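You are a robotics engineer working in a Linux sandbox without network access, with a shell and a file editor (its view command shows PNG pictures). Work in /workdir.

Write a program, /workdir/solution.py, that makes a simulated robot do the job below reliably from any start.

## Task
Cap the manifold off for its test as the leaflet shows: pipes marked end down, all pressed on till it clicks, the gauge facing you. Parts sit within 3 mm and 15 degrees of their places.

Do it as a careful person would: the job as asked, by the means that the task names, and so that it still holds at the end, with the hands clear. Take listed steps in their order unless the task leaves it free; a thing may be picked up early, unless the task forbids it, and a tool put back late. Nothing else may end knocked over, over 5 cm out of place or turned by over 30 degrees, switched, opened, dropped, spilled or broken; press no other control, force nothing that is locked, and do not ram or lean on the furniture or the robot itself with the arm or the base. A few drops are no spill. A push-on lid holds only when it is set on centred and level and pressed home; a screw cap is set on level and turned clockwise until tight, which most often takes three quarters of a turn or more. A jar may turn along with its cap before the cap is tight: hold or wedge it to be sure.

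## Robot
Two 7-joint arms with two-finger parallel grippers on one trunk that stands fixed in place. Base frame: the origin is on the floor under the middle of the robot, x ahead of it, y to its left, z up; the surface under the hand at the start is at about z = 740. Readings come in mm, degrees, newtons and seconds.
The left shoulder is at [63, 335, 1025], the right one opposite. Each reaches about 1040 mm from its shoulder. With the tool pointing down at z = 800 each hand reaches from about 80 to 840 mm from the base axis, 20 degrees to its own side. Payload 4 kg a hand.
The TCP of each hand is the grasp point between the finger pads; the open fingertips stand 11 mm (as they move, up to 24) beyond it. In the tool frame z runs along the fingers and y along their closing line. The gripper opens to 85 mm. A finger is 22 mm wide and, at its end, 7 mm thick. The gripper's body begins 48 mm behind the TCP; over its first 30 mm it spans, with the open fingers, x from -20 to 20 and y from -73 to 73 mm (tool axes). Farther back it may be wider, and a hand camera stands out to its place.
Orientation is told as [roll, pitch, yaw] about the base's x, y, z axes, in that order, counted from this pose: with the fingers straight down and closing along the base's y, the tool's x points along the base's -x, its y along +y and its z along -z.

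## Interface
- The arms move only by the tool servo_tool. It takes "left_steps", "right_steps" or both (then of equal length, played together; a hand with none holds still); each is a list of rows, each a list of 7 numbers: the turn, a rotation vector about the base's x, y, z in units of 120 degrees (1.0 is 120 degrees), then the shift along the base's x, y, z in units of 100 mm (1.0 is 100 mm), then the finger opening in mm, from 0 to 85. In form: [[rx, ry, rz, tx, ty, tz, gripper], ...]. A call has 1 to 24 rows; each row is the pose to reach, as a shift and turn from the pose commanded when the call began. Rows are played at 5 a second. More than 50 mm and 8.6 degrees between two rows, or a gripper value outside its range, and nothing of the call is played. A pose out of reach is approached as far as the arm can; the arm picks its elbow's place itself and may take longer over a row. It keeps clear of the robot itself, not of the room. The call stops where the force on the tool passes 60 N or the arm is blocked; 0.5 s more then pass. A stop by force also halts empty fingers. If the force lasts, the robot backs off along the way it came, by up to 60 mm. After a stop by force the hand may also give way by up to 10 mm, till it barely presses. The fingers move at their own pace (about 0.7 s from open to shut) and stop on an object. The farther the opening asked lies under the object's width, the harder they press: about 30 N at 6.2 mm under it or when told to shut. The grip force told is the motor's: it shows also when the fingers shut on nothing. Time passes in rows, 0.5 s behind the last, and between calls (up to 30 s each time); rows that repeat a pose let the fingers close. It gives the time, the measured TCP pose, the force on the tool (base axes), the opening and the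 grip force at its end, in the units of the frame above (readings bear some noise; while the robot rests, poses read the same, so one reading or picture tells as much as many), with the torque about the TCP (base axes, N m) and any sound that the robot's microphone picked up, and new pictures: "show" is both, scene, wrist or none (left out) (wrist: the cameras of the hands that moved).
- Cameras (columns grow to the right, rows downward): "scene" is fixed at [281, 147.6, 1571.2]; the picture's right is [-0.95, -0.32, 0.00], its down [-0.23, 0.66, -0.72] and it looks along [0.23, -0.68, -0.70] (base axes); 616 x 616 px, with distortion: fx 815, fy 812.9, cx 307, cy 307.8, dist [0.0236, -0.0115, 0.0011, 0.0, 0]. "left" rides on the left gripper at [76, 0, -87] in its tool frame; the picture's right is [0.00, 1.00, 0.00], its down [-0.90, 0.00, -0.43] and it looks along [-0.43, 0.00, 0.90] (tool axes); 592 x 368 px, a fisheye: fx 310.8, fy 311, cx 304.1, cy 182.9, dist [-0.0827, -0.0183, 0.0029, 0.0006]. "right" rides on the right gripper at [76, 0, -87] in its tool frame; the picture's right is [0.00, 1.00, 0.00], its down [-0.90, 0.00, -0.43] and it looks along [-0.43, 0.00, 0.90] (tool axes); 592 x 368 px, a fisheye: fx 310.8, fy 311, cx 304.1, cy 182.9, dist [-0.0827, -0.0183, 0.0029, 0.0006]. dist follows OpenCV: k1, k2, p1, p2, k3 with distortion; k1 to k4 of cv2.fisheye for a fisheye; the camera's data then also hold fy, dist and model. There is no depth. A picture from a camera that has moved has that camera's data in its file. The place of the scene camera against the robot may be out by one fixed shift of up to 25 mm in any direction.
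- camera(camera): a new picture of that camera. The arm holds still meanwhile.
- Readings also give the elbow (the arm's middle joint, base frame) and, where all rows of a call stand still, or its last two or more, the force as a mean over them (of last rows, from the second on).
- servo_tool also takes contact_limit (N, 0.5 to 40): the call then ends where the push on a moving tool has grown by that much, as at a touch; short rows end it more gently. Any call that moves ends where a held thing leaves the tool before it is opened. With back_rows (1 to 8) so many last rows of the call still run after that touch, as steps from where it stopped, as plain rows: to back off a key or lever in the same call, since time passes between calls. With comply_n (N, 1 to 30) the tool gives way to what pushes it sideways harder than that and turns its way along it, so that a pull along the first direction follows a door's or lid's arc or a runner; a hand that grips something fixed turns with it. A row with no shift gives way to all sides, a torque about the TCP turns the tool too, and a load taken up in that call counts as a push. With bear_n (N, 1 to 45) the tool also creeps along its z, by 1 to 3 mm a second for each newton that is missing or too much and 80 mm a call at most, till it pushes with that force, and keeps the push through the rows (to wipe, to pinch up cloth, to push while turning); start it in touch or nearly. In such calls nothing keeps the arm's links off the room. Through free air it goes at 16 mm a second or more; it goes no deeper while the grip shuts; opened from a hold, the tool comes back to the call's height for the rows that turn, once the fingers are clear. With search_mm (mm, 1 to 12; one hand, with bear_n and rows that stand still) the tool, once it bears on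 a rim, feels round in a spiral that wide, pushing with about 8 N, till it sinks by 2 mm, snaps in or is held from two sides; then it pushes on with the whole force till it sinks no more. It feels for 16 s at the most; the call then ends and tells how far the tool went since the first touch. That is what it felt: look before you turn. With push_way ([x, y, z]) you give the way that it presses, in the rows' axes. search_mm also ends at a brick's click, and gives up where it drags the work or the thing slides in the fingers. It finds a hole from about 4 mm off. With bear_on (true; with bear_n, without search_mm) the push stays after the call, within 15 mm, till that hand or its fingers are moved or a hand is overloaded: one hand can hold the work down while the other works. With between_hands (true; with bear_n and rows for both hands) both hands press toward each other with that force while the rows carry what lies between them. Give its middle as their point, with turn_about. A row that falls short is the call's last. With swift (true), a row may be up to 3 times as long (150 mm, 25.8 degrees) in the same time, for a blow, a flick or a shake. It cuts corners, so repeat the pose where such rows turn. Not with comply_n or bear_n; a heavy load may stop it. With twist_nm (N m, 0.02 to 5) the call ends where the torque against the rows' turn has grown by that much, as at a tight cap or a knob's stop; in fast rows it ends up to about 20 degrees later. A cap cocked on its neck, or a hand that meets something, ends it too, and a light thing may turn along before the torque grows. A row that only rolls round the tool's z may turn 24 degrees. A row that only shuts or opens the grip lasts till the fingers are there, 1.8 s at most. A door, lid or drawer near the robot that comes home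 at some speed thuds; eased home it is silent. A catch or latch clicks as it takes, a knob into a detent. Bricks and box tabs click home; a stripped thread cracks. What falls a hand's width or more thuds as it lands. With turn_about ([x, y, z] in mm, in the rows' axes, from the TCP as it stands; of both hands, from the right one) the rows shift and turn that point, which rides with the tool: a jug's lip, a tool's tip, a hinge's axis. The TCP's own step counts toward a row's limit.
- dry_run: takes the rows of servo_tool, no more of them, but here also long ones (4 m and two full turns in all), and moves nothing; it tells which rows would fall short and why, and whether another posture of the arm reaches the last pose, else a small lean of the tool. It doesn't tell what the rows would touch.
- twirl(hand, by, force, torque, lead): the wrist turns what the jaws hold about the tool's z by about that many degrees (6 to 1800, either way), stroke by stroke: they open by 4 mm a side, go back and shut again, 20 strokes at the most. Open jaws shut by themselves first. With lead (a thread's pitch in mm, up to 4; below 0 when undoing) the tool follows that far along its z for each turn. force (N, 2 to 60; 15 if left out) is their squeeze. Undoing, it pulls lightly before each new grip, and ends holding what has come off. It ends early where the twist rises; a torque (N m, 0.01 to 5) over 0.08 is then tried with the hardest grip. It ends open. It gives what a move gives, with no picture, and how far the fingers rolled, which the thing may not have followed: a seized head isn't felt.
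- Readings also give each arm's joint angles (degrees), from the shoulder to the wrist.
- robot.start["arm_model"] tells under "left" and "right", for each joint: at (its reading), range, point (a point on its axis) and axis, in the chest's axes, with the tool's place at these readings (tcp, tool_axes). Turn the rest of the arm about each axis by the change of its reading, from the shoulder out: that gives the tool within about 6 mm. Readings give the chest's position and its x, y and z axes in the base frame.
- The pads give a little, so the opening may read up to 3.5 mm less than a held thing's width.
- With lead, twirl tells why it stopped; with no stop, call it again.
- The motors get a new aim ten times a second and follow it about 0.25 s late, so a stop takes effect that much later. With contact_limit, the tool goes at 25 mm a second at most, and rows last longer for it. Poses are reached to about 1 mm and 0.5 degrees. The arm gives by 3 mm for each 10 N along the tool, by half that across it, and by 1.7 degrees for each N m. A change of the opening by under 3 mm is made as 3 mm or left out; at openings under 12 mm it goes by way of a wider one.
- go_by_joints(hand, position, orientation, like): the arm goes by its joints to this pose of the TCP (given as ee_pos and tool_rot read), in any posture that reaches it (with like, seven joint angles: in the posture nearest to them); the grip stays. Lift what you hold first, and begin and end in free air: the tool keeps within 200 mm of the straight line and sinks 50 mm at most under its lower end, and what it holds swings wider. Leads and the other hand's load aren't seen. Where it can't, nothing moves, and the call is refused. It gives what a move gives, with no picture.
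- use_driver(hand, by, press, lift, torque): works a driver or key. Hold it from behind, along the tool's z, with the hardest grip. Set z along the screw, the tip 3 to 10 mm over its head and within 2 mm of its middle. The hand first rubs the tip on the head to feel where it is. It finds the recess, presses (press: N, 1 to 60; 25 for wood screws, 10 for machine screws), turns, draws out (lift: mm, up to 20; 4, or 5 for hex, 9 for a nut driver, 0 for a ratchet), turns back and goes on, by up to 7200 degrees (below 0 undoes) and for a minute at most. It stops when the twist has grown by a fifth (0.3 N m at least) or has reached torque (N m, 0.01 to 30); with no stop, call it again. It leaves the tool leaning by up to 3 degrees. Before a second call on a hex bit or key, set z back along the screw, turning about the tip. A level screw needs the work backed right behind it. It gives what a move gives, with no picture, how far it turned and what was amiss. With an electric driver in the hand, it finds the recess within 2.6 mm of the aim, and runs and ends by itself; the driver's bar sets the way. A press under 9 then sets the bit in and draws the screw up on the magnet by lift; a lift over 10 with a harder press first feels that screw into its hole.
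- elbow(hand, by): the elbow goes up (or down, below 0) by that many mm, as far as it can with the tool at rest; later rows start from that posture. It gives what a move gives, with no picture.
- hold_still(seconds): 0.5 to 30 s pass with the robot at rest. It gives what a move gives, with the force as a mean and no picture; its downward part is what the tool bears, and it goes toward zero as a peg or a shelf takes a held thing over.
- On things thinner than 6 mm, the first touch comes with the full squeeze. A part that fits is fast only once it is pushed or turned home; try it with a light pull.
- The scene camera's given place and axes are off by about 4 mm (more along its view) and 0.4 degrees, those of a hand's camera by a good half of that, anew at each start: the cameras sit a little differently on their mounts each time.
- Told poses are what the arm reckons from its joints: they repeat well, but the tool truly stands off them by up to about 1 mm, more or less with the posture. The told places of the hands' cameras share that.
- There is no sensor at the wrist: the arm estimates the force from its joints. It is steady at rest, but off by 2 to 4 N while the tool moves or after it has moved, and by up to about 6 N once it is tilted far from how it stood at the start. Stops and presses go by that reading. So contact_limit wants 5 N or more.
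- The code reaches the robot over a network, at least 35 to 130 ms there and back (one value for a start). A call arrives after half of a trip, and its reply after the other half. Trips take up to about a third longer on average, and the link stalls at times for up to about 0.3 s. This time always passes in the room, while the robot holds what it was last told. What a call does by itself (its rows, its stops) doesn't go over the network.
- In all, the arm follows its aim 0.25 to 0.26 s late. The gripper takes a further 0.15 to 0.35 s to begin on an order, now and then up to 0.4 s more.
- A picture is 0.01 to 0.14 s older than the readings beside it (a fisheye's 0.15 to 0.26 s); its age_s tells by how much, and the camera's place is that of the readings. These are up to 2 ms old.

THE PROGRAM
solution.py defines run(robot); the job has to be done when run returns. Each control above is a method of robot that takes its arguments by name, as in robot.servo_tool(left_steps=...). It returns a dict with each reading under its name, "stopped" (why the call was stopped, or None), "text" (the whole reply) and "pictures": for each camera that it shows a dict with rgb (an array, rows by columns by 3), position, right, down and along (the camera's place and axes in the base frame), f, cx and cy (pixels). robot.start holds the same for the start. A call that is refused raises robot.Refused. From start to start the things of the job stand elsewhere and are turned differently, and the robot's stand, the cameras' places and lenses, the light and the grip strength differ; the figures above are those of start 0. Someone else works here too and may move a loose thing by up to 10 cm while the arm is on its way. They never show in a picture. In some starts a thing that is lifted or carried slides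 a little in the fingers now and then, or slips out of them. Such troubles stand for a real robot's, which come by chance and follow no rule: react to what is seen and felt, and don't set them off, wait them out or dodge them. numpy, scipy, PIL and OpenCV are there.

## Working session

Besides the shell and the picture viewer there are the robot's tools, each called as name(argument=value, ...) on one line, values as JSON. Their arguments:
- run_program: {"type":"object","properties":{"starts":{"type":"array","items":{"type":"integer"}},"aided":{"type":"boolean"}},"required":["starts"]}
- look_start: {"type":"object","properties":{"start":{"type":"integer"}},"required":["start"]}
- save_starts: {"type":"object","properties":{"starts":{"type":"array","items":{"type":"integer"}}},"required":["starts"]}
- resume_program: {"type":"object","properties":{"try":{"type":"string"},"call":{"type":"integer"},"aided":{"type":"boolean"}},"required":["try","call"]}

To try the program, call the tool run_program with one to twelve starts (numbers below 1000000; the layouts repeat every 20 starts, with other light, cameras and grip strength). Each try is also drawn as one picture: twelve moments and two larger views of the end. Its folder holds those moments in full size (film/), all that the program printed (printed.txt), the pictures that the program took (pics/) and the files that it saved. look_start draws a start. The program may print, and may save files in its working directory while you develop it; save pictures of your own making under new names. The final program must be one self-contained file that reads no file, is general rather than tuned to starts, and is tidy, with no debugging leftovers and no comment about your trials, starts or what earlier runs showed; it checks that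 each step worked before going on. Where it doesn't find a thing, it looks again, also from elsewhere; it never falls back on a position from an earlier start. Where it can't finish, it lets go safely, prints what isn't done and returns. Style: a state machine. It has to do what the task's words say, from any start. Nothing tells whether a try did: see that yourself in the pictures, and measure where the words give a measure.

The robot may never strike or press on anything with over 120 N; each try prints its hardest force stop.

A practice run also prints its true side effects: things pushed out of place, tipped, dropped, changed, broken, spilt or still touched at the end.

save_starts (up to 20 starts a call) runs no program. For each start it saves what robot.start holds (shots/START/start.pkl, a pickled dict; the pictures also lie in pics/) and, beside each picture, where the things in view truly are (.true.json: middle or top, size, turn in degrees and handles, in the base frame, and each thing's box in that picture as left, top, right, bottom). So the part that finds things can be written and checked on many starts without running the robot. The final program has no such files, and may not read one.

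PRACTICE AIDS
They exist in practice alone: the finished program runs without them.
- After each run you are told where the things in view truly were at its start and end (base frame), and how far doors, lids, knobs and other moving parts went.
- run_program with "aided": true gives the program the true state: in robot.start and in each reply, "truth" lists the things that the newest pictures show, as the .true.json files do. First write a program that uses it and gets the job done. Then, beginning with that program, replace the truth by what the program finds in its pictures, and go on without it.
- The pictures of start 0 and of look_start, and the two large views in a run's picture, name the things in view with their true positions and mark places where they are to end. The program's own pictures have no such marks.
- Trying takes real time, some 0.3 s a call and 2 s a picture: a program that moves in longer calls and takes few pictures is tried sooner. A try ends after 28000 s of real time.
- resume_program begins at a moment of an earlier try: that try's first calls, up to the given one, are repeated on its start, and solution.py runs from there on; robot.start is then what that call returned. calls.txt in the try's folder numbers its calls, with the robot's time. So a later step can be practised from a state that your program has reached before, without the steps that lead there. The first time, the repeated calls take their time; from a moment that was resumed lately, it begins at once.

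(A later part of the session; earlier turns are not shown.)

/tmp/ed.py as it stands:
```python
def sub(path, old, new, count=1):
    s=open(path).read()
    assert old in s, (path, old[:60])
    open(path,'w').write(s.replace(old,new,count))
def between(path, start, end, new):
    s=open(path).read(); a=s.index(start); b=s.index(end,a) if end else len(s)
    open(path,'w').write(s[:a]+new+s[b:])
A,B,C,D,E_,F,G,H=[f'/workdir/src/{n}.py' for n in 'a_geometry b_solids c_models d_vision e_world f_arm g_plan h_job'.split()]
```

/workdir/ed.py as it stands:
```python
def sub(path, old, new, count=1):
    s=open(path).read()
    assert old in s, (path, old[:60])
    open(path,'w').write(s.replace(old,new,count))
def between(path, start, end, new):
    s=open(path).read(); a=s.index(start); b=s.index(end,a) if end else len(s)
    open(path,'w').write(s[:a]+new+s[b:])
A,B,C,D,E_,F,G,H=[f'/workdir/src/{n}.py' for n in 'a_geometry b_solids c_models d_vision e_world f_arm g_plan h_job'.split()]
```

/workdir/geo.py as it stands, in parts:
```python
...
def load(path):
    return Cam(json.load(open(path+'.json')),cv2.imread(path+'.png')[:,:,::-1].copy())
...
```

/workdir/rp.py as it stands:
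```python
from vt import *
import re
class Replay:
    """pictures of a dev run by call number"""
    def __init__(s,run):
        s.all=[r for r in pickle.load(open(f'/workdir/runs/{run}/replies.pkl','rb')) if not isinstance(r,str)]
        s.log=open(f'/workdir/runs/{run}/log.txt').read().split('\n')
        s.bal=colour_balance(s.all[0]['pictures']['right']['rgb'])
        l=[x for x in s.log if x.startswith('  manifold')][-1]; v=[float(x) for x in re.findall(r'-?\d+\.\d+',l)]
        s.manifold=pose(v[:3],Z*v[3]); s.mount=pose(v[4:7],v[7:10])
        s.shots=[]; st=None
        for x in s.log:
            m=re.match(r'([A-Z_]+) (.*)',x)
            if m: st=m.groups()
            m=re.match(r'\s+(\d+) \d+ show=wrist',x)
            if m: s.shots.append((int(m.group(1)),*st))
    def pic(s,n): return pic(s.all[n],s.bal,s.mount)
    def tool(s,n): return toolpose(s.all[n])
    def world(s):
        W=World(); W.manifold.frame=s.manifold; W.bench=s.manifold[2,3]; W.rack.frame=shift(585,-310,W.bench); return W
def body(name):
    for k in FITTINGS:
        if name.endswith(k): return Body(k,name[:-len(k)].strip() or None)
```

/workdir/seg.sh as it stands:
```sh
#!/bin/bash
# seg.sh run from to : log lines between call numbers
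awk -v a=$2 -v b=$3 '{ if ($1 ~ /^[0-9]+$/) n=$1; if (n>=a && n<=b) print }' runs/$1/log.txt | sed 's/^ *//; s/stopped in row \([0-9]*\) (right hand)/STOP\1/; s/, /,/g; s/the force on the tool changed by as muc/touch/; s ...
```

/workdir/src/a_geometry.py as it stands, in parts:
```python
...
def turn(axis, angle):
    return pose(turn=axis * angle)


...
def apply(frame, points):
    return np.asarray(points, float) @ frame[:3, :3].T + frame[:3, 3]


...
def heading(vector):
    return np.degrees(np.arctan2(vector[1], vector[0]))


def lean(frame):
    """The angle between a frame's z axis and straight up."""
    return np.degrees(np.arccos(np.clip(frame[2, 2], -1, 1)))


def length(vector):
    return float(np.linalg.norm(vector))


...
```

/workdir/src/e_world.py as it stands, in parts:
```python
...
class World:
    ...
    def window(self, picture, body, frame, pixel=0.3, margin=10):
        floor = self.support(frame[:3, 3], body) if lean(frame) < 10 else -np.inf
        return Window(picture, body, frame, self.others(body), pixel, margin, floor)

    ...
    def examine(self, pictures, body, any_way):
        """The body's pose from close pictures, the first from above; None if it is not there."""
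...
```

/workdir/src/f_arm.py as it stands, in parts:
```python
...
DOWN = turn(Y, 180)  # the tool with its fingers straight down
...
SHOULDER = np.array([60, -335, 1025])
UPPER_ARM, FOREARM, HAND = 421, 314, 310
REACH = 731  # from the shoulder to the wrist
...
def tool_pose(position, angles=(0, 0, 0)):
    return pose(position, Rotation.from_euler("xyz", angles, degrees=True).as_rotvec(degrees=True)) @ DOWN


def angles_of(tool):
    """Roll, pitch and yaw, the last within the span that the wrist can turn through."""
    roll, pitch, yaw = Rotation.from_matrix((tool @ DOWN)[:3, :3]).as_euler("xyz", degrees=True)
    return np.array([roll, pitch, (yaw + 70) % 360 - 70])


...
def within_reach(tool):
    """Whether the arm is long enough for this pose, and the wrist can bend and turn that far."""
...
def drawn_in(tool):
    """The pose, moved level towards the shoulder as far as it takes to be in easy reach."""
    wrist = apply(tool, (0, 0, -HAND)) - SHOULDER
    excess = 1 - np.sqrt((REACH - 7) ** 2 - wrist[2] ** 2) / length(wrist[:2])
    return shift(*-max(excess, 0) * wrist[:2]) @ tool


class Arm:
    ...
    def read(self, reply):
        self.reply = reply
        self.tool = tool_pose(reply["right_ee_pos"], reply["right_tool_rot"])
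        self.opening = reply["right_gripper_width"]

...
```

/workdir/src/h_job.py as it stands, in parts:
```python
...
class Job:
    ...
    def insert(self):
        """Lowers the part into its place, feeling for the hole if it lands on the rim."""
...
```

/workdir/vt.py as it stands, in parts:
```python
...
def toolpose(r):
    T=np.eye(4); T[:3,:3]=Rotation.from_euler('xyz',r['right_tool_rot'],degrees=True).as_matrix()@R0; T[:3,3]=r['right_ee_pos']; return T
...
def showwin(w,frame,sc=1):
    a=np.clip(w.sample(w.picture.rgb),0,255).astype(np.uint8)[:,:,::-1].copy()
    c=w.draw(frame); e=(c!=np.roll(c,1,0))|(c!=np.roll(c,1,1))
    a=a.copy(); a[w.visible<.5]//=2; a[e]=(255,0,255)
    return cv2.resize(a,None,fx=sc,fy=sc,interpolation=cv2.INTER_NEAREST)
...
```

```bash
cd /workdir; f() { ./seg.sh $1 $2 $3 ${4:-150} | grep -v "show=wrist\|^cpu\|^GRASP\|^true\|^in hand\|^TRUTH \[\]"; }; f 016_start3 1108 1128 130; python3 - <<'E'
import pickle
A=[r for r in pickle.load(open('runs/016_start3/replies.pkl','rb')) if not isinstance(r,str)]
for n in range(1100,1130):
    r=A[n]
    if 'right_elbow' in r: print(n,r['right_elbow'],r['right_joint angles'])
E
echo; f 016_start5 450 460 260
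```

```text
1108 4  [313.3,-328.9,792.8] [-0.2,-30.2,-118.9] F [-2,2,-0] w 38.5 t 2205.5  
1109 7 contact_limit=8 [306,-340.9,768.9] [-0.2,-30.2,-118.9] F [1,2,-0] w 38.5 t 2207.5  
1110 2  [306.6,-340.8,768.8] [-0.2,-30.2,-118.8] F [1,1,-2] w 26.3 t 2209.1  
1111 1  [308.8,-335.5,779.3] [-0.3,-30.2,-118.8] F [-1,1,-3] w 26.3 t 2209.8  
PUT_DOWN stop end
1113 19  [397.3,-580.9,821.4] [0.1,43.3,-168.4] F [2,-1,0] w 26.3 t 2215.7 STOP19: the arm was blocked (upper arm on some the righ
BACK_OFF stop end
1114 2  [380.5,-584.8,839.9] [0.2,43.3,-168.4] F [3,-1,0] w 26.3 t 2216.6  stops so far: 1
PUT_DOWN stop end
1116 9  [399.8,-615.5,826.6] [2.5,51.4,-172.7] F [3,-1,0] w 26.3 t 2218.4 STOP5: the arm was blocked (upper arm on somet the right
BACK_OFF stop end
1117 2  [381,-615.4,841.2] [2.2,51.6,-172.8] F [2,-3,1] w 26.3 t 2219.3  the right upper arm leant on something,up to 13 N | harde
PUT_DOWN stop end
1119 8  [417.3,-631.8,774.8] [-0.1,60.3,-179.9] F [2,-1,1] w 26.3 t 2221.7  hardest press of base,trunk or arm so far: 43 N | stop
1120 4 contact_limit=6 [417.3,-634.1,763.6] [0,60.4,-179.7] F [1,-1,5] w 26.3 t 2223.1  hardest press of base,trunk or arm so far:
1121 2  [417.2,-634.2,763.7] [0,60.2,-179.8] F [1,-2,2] w 38.5 t 2224.9  hardest press of base,trunk or arm so far: 43 N | stops s
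1122 3  [385.8,-634.4,779] [-0.1,60.2,-179.9] F [3,-1,1] w 38.5 t 2226.1  hardest press of base,trunk or arm so far: 43 N | stops 
LOCATE stop end
1123 dry right hand would fall short: row 4 (row 4: joint 4 at its end (1 is at the shoulder); short by 13 mm and 24 degrees; anot
1124 dry right hand would fall short: row 3,4,5 (row 3: joint 4 at its end (1 is at the shoulder); short by 2 mm and 6 degrees; an
1126 19  [432.3,-674.7,835.4] [-0.3,3.3,94.8] F [0,1,-1] w 85.3 t 2231.6  hardest press of base,trunk or arm so far: 43 N | stops 
1100 [165.1, -676.0, 1239.9] [-71.3, 60.0, -92.3, 95.5, -119.8, -89.4, -24.8]
1102 [250.1, -621.1, 1261.9] [-54.9, 56.5, -86.9, 129.9, -115.2, -67.4, -69.1]
1104 [303.1, -661.0, 1118.1] [-51.8, 78.1, -106.1, 131.0, -109.6, -93.6, 59.0]
1105 [311.0, -659.1, 1101.0] [-50.7, 80.4, -108.4, 131.5, -109.5, -97.0, 96.1]
1107 [426.0, -484.0, 1166.2] [-21.3, 71.3, -79.4, 120.9, -118.4, -96.9, 146.8]
1108 [427.0, -491.0, 1154.0] [-22.2, 72.9, -78.6, 122.4, -116.3, -96.3, 145.9]
1109 [428.0, -499.1, 1139.1] [-23.2, 75.1, -75.6, 124.8, -112.7, -94.2, 144.8]
1110 [428.0, -499.1, 1139.1] [-23.2, 75.1, -75.6, 124.7, -112.6, -94.2, 144.9]
1111 [428.2, -496.1, 1144.0] [-22.8, 74.4, -77.2, 123.8, -114.2, -95.4, 145.1]
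1113 [-92.9, -713.2, 942.1] [-110.0, 102.2, -103.7, 129.5, -84.1, -65.2, 173.3]
1114 [-112.0, -708.9, 958.9] [-112.6, 99.8, -106.0, 129.7, -88.9, -65.4, 175.1]
1116 [-135.0, -687.9, 919.0] [-116.7, 105.4, -100.0, 129.8, -77.9, -56.2, 174.3]
1117 [-168.0, -682.1, 988.1] [-121.3, 95.9, -94.4, 130.6, -83.4, -45.8, 175.5]
1119 [-163.0, -676.1, 935.1] [-121.4, 103.2, -76.5, 127.7, -56.5, -28.4, 162.8]
1120 [-160.0, -682.1, 957.0] [-120.7, 100.1, -71.3, 126.6, -50.2, -22.6, 156.7]
1121 [-159.7, -683.0, 957.8] [-120.6, 100.0, -71.5, 126.7, -50.2, -22.9, 156.5]
1122 [-185.0, -672.1, 1013.0] [-124.3, 92.4, -67.3, 128.9, -48.9, -15.4, 152.6]
1126 [123.1, -727.0, 1151.0] [-79.4, 73.4, -88.3, 92.4, -103.2, -87.9, 82.2]
1127 [120.9, -728.1, 1148.2] [-79.6, 73.9, -88.3, 89.3, -105.8, -88.5, 80.8]
1129 [174.9, -726.1, 1110.0] [-72.1, 79.2, -95.2, 87.8, -100.8, -95.1, 163.2]

agree examine [0.98,0.97,0.02] [635.8,-331.2,761.5]
TRUTH [([636,-331,762],41,90)]
at [635.8,-331.2,761.5] lean 90 hd 40 -> grasp
RIGHT yellow pipe
452 19  [675.7,-366.5,860.2] [9,15,62.9] F [-1,-2,-2] w 26.8 t 889.7  
453 17  [653.5,-384.1,847.8] [14.9,24.9,-12.9] F [0,-2,0] w 26.8 t 893.5  right hand out of reach,approached as far as the arm can: row 12 (row 12: joint 6,7 at its end (1 is at the shoulder); short by 4 mm and 3 degrees)
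BACK_OFF yellow pipe
454 2  [649.3,-389.7,868.6] [14.9,24.7,-13] F [-0,-2,0] w 26.8 t 894.6  
LOCATE yellow pipe
```

```bash
cd /workdir; cat > /tmp/el.py <<'E'
import sys; sys.path.insert(0,'/workdir')
from rp import *
def wrist_joints(T,swivel=0):
    w=apply(T,(0,0,-HAND))-SHOULDER; s=length(w); a=w/s
    up=Z-a*a[2]; up/=length(up); side=np.cross(a,up); out=up*np.cos(np.radians(swivel))+side*np.sin(np.radians(swivel))
    al=(UPPER_ARM**2-FOREARM**2+s*s)/(2*s); e=a*al+out*np.sqrt(max(UPPER_ARM**2-al*al,0)); f=(w-e)/FOREARM
    hinge=np.cross(out,a); z=T[:3,2]; b=np.cross(f,z); b/=length(b)
    return np.degrees([np.arctan2(np.cross(hinge,b)@f,hinge@b),np.arccos(f@z),np.arctan2(b@T[:3,0],-b@T[:3,1])])
for run in sys.argv[1:]:
    rows=[]
    for n,r in enumerate(x for x in pickle.load(open(f'/workdir/runs/{run}/replies.pkl','rb')) if not isinstance(x,str)):
        if 'right_elbow' not in r: continue
        T=toolpose(r); w=apply(T,(0,0,-310))-SHOULDER; j=r['right_joint angles']; e=np.array(r['right_elbow'])-SHOULDER
        a=w/length(w); up=Z-a*a[2]; up/=length(up); side=np.cross(a,up); sw=np.degrees(np.arctan2(e@side,e@up))
        rows.append((n,*r['right_elbow'],sw,*j[4:],*wrist_joints(T,sw),*angles_of(T),*T[:3,3]))
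    rows=np.array(rows); i=rows[:,3].argmin(); np.set_printoptions(suppress=True,linewidth=200,precision=0)
    print(run,'lowest',rows[i],'flipped share',(rows[:,6]<0).mean().round(2),'min x',rows[:,1].min())
    fl=np.where((rows[1:,6]<0)&(rows[:-1,6]>=0))[0]
    for i in fl[:2]: print('   flip',rows[i],'\n     ->',rows[i+1])
E
python3 /tmp/el.py 015_start0 015_start7 015_start13 016_start3 016_start8 016_start5
```

```text
015_start0 lowest [ 294.  387. -577. 1121.   -8.  -35.  101. -142.    7.   97. -143.   -0.   -0.    0.  635. -764.  871.] flipped share 0.0 min x 104.0
015_start7 lowest [  32.  377. -589. 1122.  -23.  -41.  100. -139.   22.   96. -138.   -1.   -0.    0.  614. -792.  867.] flipped share 0.0 min x 31.0
015_start13 lowest [ 297.  386. -579. 1119.    9.  -36.  102. -143.   -8.   96. -144.   -0.   -1.   -0.  636. -764.  871.] flipped share 0.0 min x 140.9
016_start3 lowest [1116. -135. -688.  919.  109.  -78.  -56.  174. -100.   58.   -7.    3.   51.  187.  400. -616.  827.] flipped share 0.47 min x -185.0
   flip [ 638.  295. -334. 1374.   -9. -121.   22.  -42.  123.   21.  -40.   -1.  -30.    9.  531. -382.  810.] 
     -> [ 640.  351. -484. 1287.   34. -143.  -65.  -21.  -37.   65.  158.   -0.   -0.    0.  618. -377.  847.]
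016_start8 lowest [ 858.  134. -739.  956.  104.  -80.  -66.  136.  -98.   67.  -45.  -24.   28.  166.  540. -466.  777.] flipped share 0.54 min x -139.0
   flip [ 631.   93. -639. 1308.   12. -100.   32.  172.  102.   31.  174.    0.   45.  180.  390. -665.  786.] 
     -> [ 633.  304. -467. 1339.   -1. -159.  -45.   83.  -23.   45.  -99.    0.   17.   68.  464. -664.  822.]
   flip [ 656. -139. -686. 1128.   60. -141.    5.   54.  160.    5.   73.    0.  -60.   -0.  396. -664.  809.] 
     -> [ 658.  230. -596. 1303.   30. -149.  -66.   14.  -32.   66. -167.    0.    0.    0.  510. -664.  866.]
016_start5 lowest [ 552. -117. -711. 1046.   72.  -20.  -17.  -62. -157.   18.  120.   -0.  -60.   -0.  437. -634.  785.] flipped share 0.02 min x -157.1
   flip [ 549.  194. -541. 1363.   19.  -13.   34.  -87.   11.   33.  -89.   -0.  -25.   51.  483. -470.  846.] 
     -> [ 550. -114. -711. 1061.   71.  -22.  -17.  -63. -155.   18.  119.   -0.  -60.   -0.  437. -634.  796.]
   flip [ 698.  356. -207. 1298.  -38.   -8.   21. -103.    6.   22. -107.  -29.   27.   50.  536. -599.  862.] 
     -> [ 699.  381. -257. 1287.  -34.    8.  -42.  -87.  175.   42.   95.  -41.   38.   82.  534. -601.  843.]
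```

```bash
cd /workdir; f() { ./seg.sh $1 $2 $3 ${4:-150} | grep -v "show=wrist\|^cpu\|^GRASP\|^true\|^in hand\|^TRUTH \[\]\|^LOCATE\|dry"; }; f 016_start8 940 1035 120 | grep -v "^[0-9]* [0-9]*  .*w [2-9]" | head -32; cat >> rp.py <<'E'
def case(run,n,_c={}):
    """world, part and close pictures of the locate that began after call n (the first at or after n)"""
    if run not in _c: _c.clear(); _c[run]=(Replay(run),pickle.load(open(f'/workdir/runs/{run}/worlds.pkl','rb')))
    R,Ws=_c[run]; keys=sorted(Ws); k=[x for x in keys if x>=n][0]; nxt=([x for x in keys if x>k]+[1e9])[0]
    bodies,i=Ws[k]; W=R.world()
    for b,(_,_,f) in zip([W.manifold,W.rack,W.block,*W.parts],bodies): b.frame=None if f is None else f.copy()
    ns=[m for m,s,p in R.shots if s=='LOCATE' and k<m<=nxt][:4]
    tr=[t for m in ns for t in R.all[m].get('truth') or [] if 'centre' in t and W.parts[i].kind in t['name'] and (W.parts[i].colour or '') in t['name']]
    return W,W.parts[i],[R.pic(m) for m in ns],list({tuple(t['centre']):(t['centre'],t['yaw'],t['tilt']) for t in tr}.values())
def crops(W,part,P,frame,margin=22,size=230,gains=False):
    out=[]
    for p in P:
        w=W.window(p,part,frame,0.3,margin); out.append(cv2.resize(showwin(w,frame),(size,size)))
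    return np.hstack(out+[np.zeros((size,size,3),np.uint8)]*(4-len(out)))
E
cat > /tmp/l1.py <<'E'
import sys; sys.path.insert(0,'/workdir')
from rp import *
rows=[]
for run,n in (('016_start8',975),('016_start8',800),('016_start1',700),('016_start1',525),('016_start3',600)):
    W,part,P,tr=case(run,n); f=W.examine(P,part,True)
    print(run,n,None if f is None else (f[:3,3].round(1),f[:3,2].round(2)),tr)
    rows.append(crops(W,part,P,part.frame if f is None else f,14,200))
cv2.imwrite('/workdir/v/a.png',np.vstack(rows))
E
python3 /tmp/l1.py | cut -c1-260
```

```text
940 2  [506.9,-334.8,784.1] [-0.2,0.1,-0.1] F [-2,-0,0] w 14.8 t 1930.6  
DROP liner row 6 of 13 [575,-418,900]
942 2  [588.9,-435.2,915.1] [-0.2,0,0] F [-2,0,-2] w 0 t 1935  
BACK_OFF liner
943 2  [588.8,-435.3,939.3] [-0.2,0,0] F [-2,0,-2] w 0 t 1936  
SEARCH liner
at [588.9,-435.2,770.1] lean 0 hd 0.1 -> locate
agree examine [0.73,0.88,0.13] [636.9,-520.4,759.6]
TRUTH [([488,-384,747],-91,85),([627,-526,753],31,85)]
at [636.9,-520.4,759.6] lean 123.5 hd 36.9 -> choose
agree examine [0.61,0.9,0.25] [581.4,-455.2,806.1]
TRUTH [([488,-384,747],-91,85),([627,-526,753],31,85)]
at [581.4,-455.2,806.1] lean 155.8 hd 75 -> choose
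agree examine [0.91,0.79,0.36] [550.9,-457.2,755.1]
TRUTH [([488,-384,747],-91,85),([627,-526,753],31,85)]
at [550.9,-457.2,755.1] lean 128.3 hd 3 -> grasp
RIGHT liner
977 5 contact_limit=8 [543.7,-454.2,774.2] [2.6,15,163.4] F [-2,1,-1] w 22.7 t 2015.1  
978 2  [543.5,-454.2,774.5] [2.5,15,163.4] F [-2,2,-0] w 0 t 2016.8  
agree examine [0.89,0.82,0.4] [621.6,-388,748.1]
TRUTH [([488,-384,747],-91,85),([627,-526,753],31,85)]
at [621.6,-388,748.1] lean 116.9 hd -132.2 -> choose
agree examine [1,0.75,0.28] [610.2,-386,747.6]
TRUTH [([488,-384,747],-91,85),([627,-526,753],31,85)]
at [610.2,-386,747.6] lean 110.9 hd -72.4 -> grasp
RIGHT liner
1002 13  [605.9,-371.4,809.9] [0.3,15.1,108.9] F [-1,0,-0] w 16.8 t 2070.5  
1003 5  [607.7,-377.3,782.8] [0.3,14.8,109] F [-3,3,1] w 16.8 t 2072.1  
1004 4  [607.7,-377.3,782.8] [0.3,14.8,109] F [-3,3,1] w 16.8 t 2073.6  
1005 4 contact_limit=8 [609,-379.3,774.2] [0.4,15.1,108.9] F [-2,4,2] w 16.8 t 2075.2 STOP4: touch 
1006 3  [605.6,-372.4,811.1] [0.3,15,109] F [-2,1,-1] w 16.8 t 2077.2  
agree examine [0.98,0.72,0.26] [612.2,-385.5,747.6]
016_start8 975 (array([ 542.2, -464.6,  751.6]), array([ 0., -0., -1.])) [([488.0, -384.0, 747.0], -91.0, 85), ([627.0, -526.0, 753.0], 31.0, 85), ([633.0, -543.0, 871.0], 91.0, 0), ([663.0, -334.0, 757.0], 90.0, 0)]
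016_start8 800 (array([ 571. , -466.8,  793.6]), array([ 0.68,  0.57, -0.47])) [([507.0, -334.0, 757.0], 90.0, 0), ([627.0, -526.0, 753.0], 31.0, 85), ([611.0, -334.0, 757.0], 90.0, 0), ([663.0, -334.0, 757.0], 90.0, 0)]
016_start1 700 (array([ 526.8, -486.3,  747.6]), array([ 1.  , -0.04,  0.  ])) [([539.0, -486.0, 747.0], 87.0, 85), ([559.0, -329.0, 759.0], 171.0, 73), ([633.0, -598.0, 871.0], 2.0, 0), ([663.0, -334.0, 757.0], 90.0, 0)]
016_start1 525 (array([ 547.2, -328.9,  763.2]), array([ 0.94, -0.02, -0.33])) [([507.0, -334.0, 757.0], 90.0, 0), ([560.0, -329.0, 759.0], 160.0, 76), ([611.0, -334.0, 757.0], 90.0, 0), ([663.0, -334.0, 757.0], 90.0, 0)]
016_start3 600 (array([ 562.6, -377.9,  752.9]), array([ 0.94,  0.2 , -0.28])) [([507.0, -334.0, 757.0], 90.0, 0), ([575.0, -378.0, 749.0], 55.0, 68), ([611.0, -334.0, 757.0], 90.0, 0), ([663.0, -334.0, 757.0], 90.0, 0)]
```

View /workdir/v/a.png

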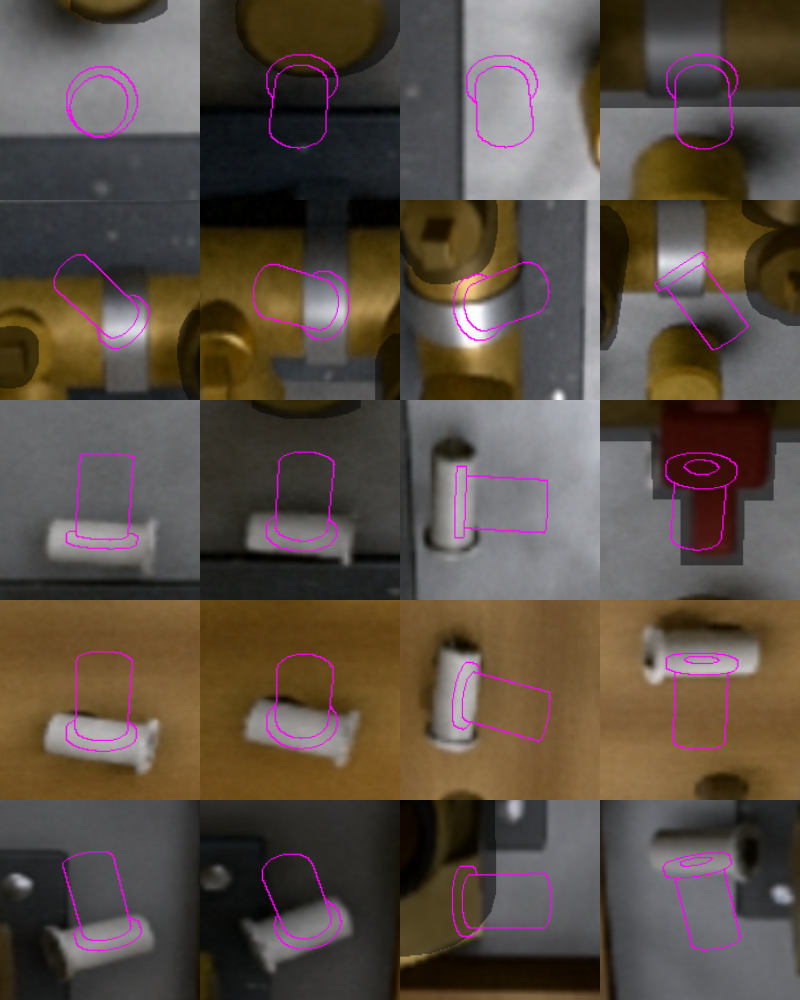

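```bash
cd /workdir; nproc; python3 - <<'E'
from ed import *
between(F,'def within_reach(','def drawn_in(','''def within_reach(tool):
    """Whether the arm gets to this pose with its elbow up, and its wrist neither straight nor at an end."""
    wrist = apply(tool, (0, 0, -HAND)) - SHOULDER
    span, bearing = length(wrist), heading(wrist)
    if not 330 < span < REACH:
        return False
    droop = np.arccos((span ** 2 + FOREARM ** 2 - UPPER_ARM ** 2) / (2 * span * FOREARM)) - np.arcsin(wrist[2] / span)
    forearm = apply(turn(Z, bearing), (np.cos(droop), 0, -np.sin(droop))) @ tool[:3, :3]  # in the tool's axes
    bend = np.degrees(np.arccos(forearm[2]))
    swung = angles_of(tool)[2] - bearing - 180
    twist = swung + (-heading(forearm[:2]) - swung + 180) % 360 - 180
    sideways = abs(turn(Z, bearing)[:3, 1] @ tool[:3, 2])
    inward = np.cos(np.radians(bend)) * np.sin(droop) < -tool[2, 2] + 0.5 * sideways
    return 28 < bend < 110 and inward and (-200 if lean(tool @ DOWN) < 20 else -172) < twist < 168


''')
E
cat > /tmp/w1.py <<'E'
import sys; sys.argv=sys.argv[:1]; exec(open('/tmp/el.py').read())
rng=np.random.default_rng(0); bad=0;n=0
for i in range(3000):
    T=tool_pose((rng.uniform(380,680),rng.uniform(-800,-300),780),(rng.uniform(-40,40),rng.uniform(-60,60),rng.uniform(-70,290)))
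    wrist=apply(T,(0,0,-HAND))-SHOULDER; span,b=length(wrist),heading(wrist)
    if not 330<span<731: continue
    j=wrist_joints(T)
    droop = np.arccos((span ** 2 + FOREARM ** 2 - UPPER_ARM ** 2) / (2 * span * FOREARM)) - np.arcsin(wrist[2] / span)
    f = apply(turn(Z, b), (np.cos(droop), 0, -np.sin(droop))) @ T[:3, :3]
    if i<8: print(j.round(),round(-heading(f[:2])),round(heading(f[:2])),within_reach(T))
    if within_reach(T): n+=1; bad=max(bad,abs(j[0]))
print(n,bad)
E
python3 /tmp/w1.py
```

```text
2
[ 22.  28. 124.] -124 124 False
[ 35.  41. -44.] 44 -44 True
[-55.   9. -38.] 38 -38 False
[-49.  57. -94.] 94 -94 True
[134.  22. 112.] -112 112 False
[ -28.  108. -130.] 130 -130 False
1137 178.479316945478
```

```bash
cd /workdir; ls; wc -l src/*.py
```

```text
brief.py
build.sh
colstat.py
dev.py
devhook.py
drophook.py
drops.py
ed.py
exp1.py
geo.py
harness.py
mont.py
mounts.pkl
pics
rp.py
runs
seg.sh
shots
solution.py
sounds.py
src
start0
states.py
t1.py
t10.py
t11.py
t12.py
t13.py
t14.py
t15.py
t2.py
t3.py
t4.py
t5.py
t6.py
t7.py
t8.py
t9.py
v
vt.py
   79 src/a_geometry.py
   45 src/b_solids.py
  150 src/c_models.py
  341 src/d_vision.py
  179 src/e_world.py
  155 src/f_arm.py
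  149 src/g_plan.py
  380 src/h_job.py
 1478 total
```

```bash
cd /workdir; cat src/a_geometry.py src/b_solids.py src/c_models.py
```

```text
"""Caps a manifold off for its pressure test, as its leaflet shows.

The right hand fits the valve handles, pipes, liners, stop ends and the gauge, in that order.
Everything is found with the hand's camera, by laying simple solid models over its pictures.
The job is a state machine (class Job). Units are mm, degrees and newtons; poses are 4 x 4.
"""
import re
from dataclasses import dataclass
from functools import lru_cache
from itertools import chain, islice, product

import cv2
import numpy as np
from scipy.ndimage import map_coordinates
from scipy.optimize import least_squares
from scipy.spatial.transform import Rotation

# ---------------------------------------------------------------------------------- poses

X, Y, Z = np.eye(3)


def pose(position=(0, 0, 0), turn=(0, 0, 0)):
    """The pose with this position and rotation vector."""
    result = np.eye(4)
    result[:3, :3] = cv2.Rodrigues(np.radians(np.asarray(turn, float)))[0]
    result[:3, 3] = position
    return result


def shift(x=0, y=0, z=0):
    return pose((x, y, z))


def turn(axis, angle):
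    return pose(turn=axis * angle)


def placed(frame, position):
    """The same orientation at another position."""
    result = frame.copy()
    result[:3, 3] = position
    return result


def apply(frame, points):
    return np.asarray(points, float) @ frame[:3, :3].T + frame[:3, 3]


def inverse(frame):
    return np.linalg.inv(frame)


def turn_between(start, end):
    """The rotation vector, in base axes, that leads from one orientation to another."""
    return Rotation.from_matrix(end[:3, :3] @ start[:3, :3].T).as_rotvec(degrees=True)


def is_near(one, other, distance, angle):
    return length((one - other)[:3, 3]) < distance and length(turn_between(one, other)) < angle


def heading(vector):
    return np.degrees(np.arctan2(vector[1], vector[0]))


def lean(frame):
    """The angle between a frame's z axis and straight up."""
    return np.degrees(np.arccos(np.clip(frame[2, 2], -1, 1)))


def length(vector):
    return float(np.linalg.norm(vector))


def ramp(value, low, high):
    return np.clip((value - low) / (high - low), 0, 1)


# --------------------------------------------------------------------------------- shapes

class Solid:
    """A box, or a cylinder about one of its axes, that shows one look in a picture.

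    A flat solid is one that things stand on or in, and that hides nothing.
    """

    def __init__(self, look, centre, size, axis=None, flat=False):
        self.look, self.axis, self.flat = look, axis, flat
        self.centre, self.half = np.array(centre, float), np.array(size, float) / 2
        if axis is None:
            unit = np.array([(x, y, z) for x in (-1, 0, 1) for y in (-1, 0, 1) for z in (-1, 1)])
        else:
            angles = np.linspace(0, 2 * np.pi, 20, endpoint=False)
            unit = np.array([(end, np.cos(a), np.sin(a)) for end in (-1, 1) for a in angles])
            unit = np.roll(unit, axis, axis=1)
        self.corners = self.centre + unit * self.half

    def distance(self, points):
        """The signed distance of each point from the surface."""
        offset = np.abs(points - self.centre)
        if self.axis is None:
            outside = offset - self.half
        else:
            along, one, other = np.roll([0, 1, 2], -self.axis)
            radial = np.hypot(offset[:, one], offset[:, other]) - self.half[one]
            outside = np.column_stack([offset[:, along] - self.half[along], radial])
        return np.linalg.norm(np.maximum(outside, 0), axis=1) + np.minimum(outside.max(1), 0)


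def rod(look, diameter, start, end, axis=2, at=(0, 0, 0)):
    """A cylinder that runs from start to end along an axis, through the point at."""
    centre, size = list(at), [diameter] * 3
    centre[axis], size[axis] = (start + end) / 2, abs(end - start)
    return Solid(look, centre, size, axis)


def socket(at=(0, 0, 0)):
    """The mouth of a push-fit socket; at is the middle of its top."""
    top = at[2]
    return [rod("brass", 26, top - 14, top - 2, at=at), rod("collar", 22, top - 2, top, at=at),
            rod("brass", 15.4, top - 0.9, top - 0.9, at=at)]


OUTLET_COLOURS = ("red", "yellow", "green", "blue")  # from the gauge's port on, as in the leaflet
OUTLETS = [(50, y, 78.5) for y in (56, 1, -54, -109)]  # the manifold's frame lies on the bench,
SPINDLES = [(0, y, 71) for _, y, _ in OUTLETS]         # under its bar, with y along it
PORT = (0, 112, 77.5)
MOUTHS = np.array(OUTLETS + [PORT], float)
DIAL = (0, 0, 17)  # in the gauge's frame


def manifold_solids():
    bar = (0, 0, 42)
    joints = (-128, -82, -27, 28, 84, 128)
    solids = [rod("brass", 30, start, end, axis=1, at=bar) for start, end in zip(joints, joints[1:])]
    solids += [Solid("plate", (20.5, -2.5, 3), (110, 319, 6), flat=True),
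               rod("brass", 26, 42, 64, at=PORT), *socket(PORT)]
    for end in (-1, 1):
        solids += [rod("brass", 37, 128 * end, 143 * end, axis=1, at=bar),
                   Solid(None, (0, 83 * end, 20), (26, 12, 32))]
    for outlet, spindle in zip(OUTLETS, SPINDLES):
        solids += [*socket(outlet), rod("brass", 26, 30, 64.5, at=outlet),
                   rod("brass", 20, 12, 38, axis=0, at=(0, outlet[1], 42)),
                   rod("brass", 20, 55, 61, at=spindle), rod("brass", 9, 61, 71, at=spindle)]
    return solids


def solids_of(kind, colour):
    """A thing's shape. A part's frame lies in its middle, with z up when it stands upright."""
    if kind == "handle":
        return [Solid(colour, (0, 0, -0.25), (13.6, 13.6, 19.5)), Solid(colour, (0, 0, 3), (41, 6.2, 12))]
    if kind == "pipe":
        return [rod(colour, 15, -42.5, 42.5)]
    if kind == "liner":
        return [rod("white", 15, 9.5, 11.5), rod(None, 11, -11.5, 9.5), rod("hole", 7, 11.5, 11.5)]
    if kind == "stop end":
        return [rod("brass", 26, -12, 12.5), rod("brass", 22, 12.5, 14.5),
                rod("black", 22, -14.5, -12), rod(None, 15, -14.5, -14.5)]
    if kind == "gauge":  # it faces along -x
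        return [rod("black", 49, -7, 12, axis=0, at=DIAL), rod(None, 50, -12, -7, axis=0, at=DIAL),
                rod("light", 43, -12, -12, axis=0, at=DIAL), rod("brass", 15, -42, -8)]
    if kind == "manifold":
        return manifold_solids()
    if kind == "socket":
        return socket()
    if kind == "rack":
        return [Solid("wood", (0, 0, 7), (200, 88, 14), flat=True)]
    if kind == "block":
        return [Solid("wood", (0, 0, 10), (40, 40, 20), flat=True)]
    raise ValueError(kind)


def rests_of(kind):
    """The ways a thing can lie still, upright first, each at all the headings that differ."""
    def headings(tilt, span, step):
        return [turn(Z, angle) @ tilt for angle in np.arange(-span / 2, span / 2, step)]

    upright, inverted, lying = np.eye(4), turn(X, 180), turn(X, 90)
    if kind == "handle":
        return [headings(upright, 180, 15), headings(inverted, 180, 15), headings(lying, 360, 15)]
    if kind == "pipe":
        return [[upright], headings(lying, 180, 10)]
    if kind in ("liner", "stop end"):
        return [[upright], [inverted], headings(lying, 180, 15), headings(turn(X, -90), 180, 15)]
    if kind == "gauge":
        return [headings(tilt, 360, 15) for tilt in (upright, turn(Y, 90), turn(Y, -90), turn(X, 73), turn(X, -73))]
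    return [headings(upright, 360 if kind == "manifold" else 180, 10)]


def attitudes_of(kind):
    """Orientations, about 30 degrees apart, among which is one near any that a part can have."""
    tilts = [turn(Z, way) @ turn(Y, tilt) for tilt in range(0, 91 if kind == "pipe" else 181, 30)
             for way in np.arange(0, 360, 30 / max(np.sin(np.radians(tilt)), 0.01))]
    return [tilt @ turn(Z, angle) for tilt in tilts for angle in range(0, {"handle": 180, "gauge": 360}.get(kind, 1), 30)]


class Body:
    """A thing in the room: its shape, and its frame if it is known where it is."""

    def __init__(self, kind, colour=None, frame=None):
        self.kind, self.colour, self.frame = kind, colour, frame
        self.solids = solids_of(kind, colour)
        self.corners = np.vstack([solid.corners for solid in self.solids])
        self.low, self.high = self.corners.min(0), self.corners.max(0)
        self.core = np.outer(np.linspace(-1, 1, 5), Z) * max(self.high[2] - 12, 0)  # points up its middle
        self.radius = np.linalg.norm(self.corners, axis=1).max()

    def __str__(self):
        return f"{self.colour} {self.kind}" if self.colour else self.kind

    @property
    def position(self):
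        return self.frame[:3, 3]

    def bottom(self, frame):
        return apply(frame, self.corners)[:, 2].min()

    def top(self, frame):
        return apply(frame, self.corners)[:, 2].max()

    def distances(self, points, limit):
        """The distance of each point from this body, up to a limit."""
        local = apply(inverse(self.frame), points)
        near = ((local > self.low - limit) & (local < self.high + limit)).all(1)
        result = np.full(len(points), float(limit))
        if near.any():
            result[near] = np.min([solid.distance(local[near]) for solid in self.solids], axis=0).clip(max=limit)
        return result


def loft(*sections):
    """Points all over a shape given by its cross-sections (z, x from, x to, y from, y to)."""
    points = []
    for first, second in zip(sections, sections[1:]):
        spacing = 4 if first[0] > -30 else 10
        for z, x0, x1, y0, y1 in np.linspace(first, second, 2 + int(abs(first[0] - second[0]) / spacing)):
            xs, ys = (np.linspace(a, b, 2 + int(abs(b - a) / spacing)) for a, b in ((x0, x1), (y0, y1)))
            points += [(x, y, z) for x in xs for y in (y0, y1)] + [(x, y, z) for x in (x0, x1) for y in ys]
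    return np.array(points)


def fingertip(opening):
    """How far the fingertips stand beyond the tool's point."""
    return np.interp(opening, (0, 30, 50, 70, 85), (24, 23.5, 21, 16.5, 11))


@lru_cache(maxsize=None)
def finger_pieces(opening):
    """The fingers at this opening as convex clouds of points, in the tool's frame."""
    tip, inner = fingertip(opening), opening / 2
    pad = loft((tip, -11, 11, inner, inner + 7), (tip - 36, -11, 11, inner, inner + 9))
    link = loft((tip - 36, -14, 14, inner + 3, inner + 12), (tip - 51, -15, 15, inner + 3, inner + 31),
                (-70, -20, 20, 8, min(73, inner + 55)), (-90, -20, 20, 8, 66))
    return [piece * (1, side, 1) for piece in (pad, link) for side in (1, -1)]


PALM = loft((-48, -20, 20, -20, 20), (-78, -22, 22, -30, 30), (-84, -36, 36, -36, 36),
            (-150, -40, 40, -40, 40), (-300, -44, 44, -44, 44))
ATTACHMENTS = np.vstack([loft((-72, 70, 85, -20, 20), (-90, 40, 102, -20, 20), (-118, 40, 95, -20, 20)),
                         loft((-125, 40, 90, -30, 30), (-190, 40, 90, -30, 30)),
                         loft((-74, -62, -36, -20, 20), (-128, -62, -36, -20, 20))])


@lru_cache(maxsize=None)
def tip_points(opening):
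    return np.array(list(product((-11, 0, 11), (-opening / 2 - 7, opening / 2 + 7), fingertip(opening) - np.array((0, 16)))))


@lru_cache(maxsize=None)
def hand_points(opening):
    return np.vstack([*finger_pieces(opening), PALM, ATTACHMENTS])
```

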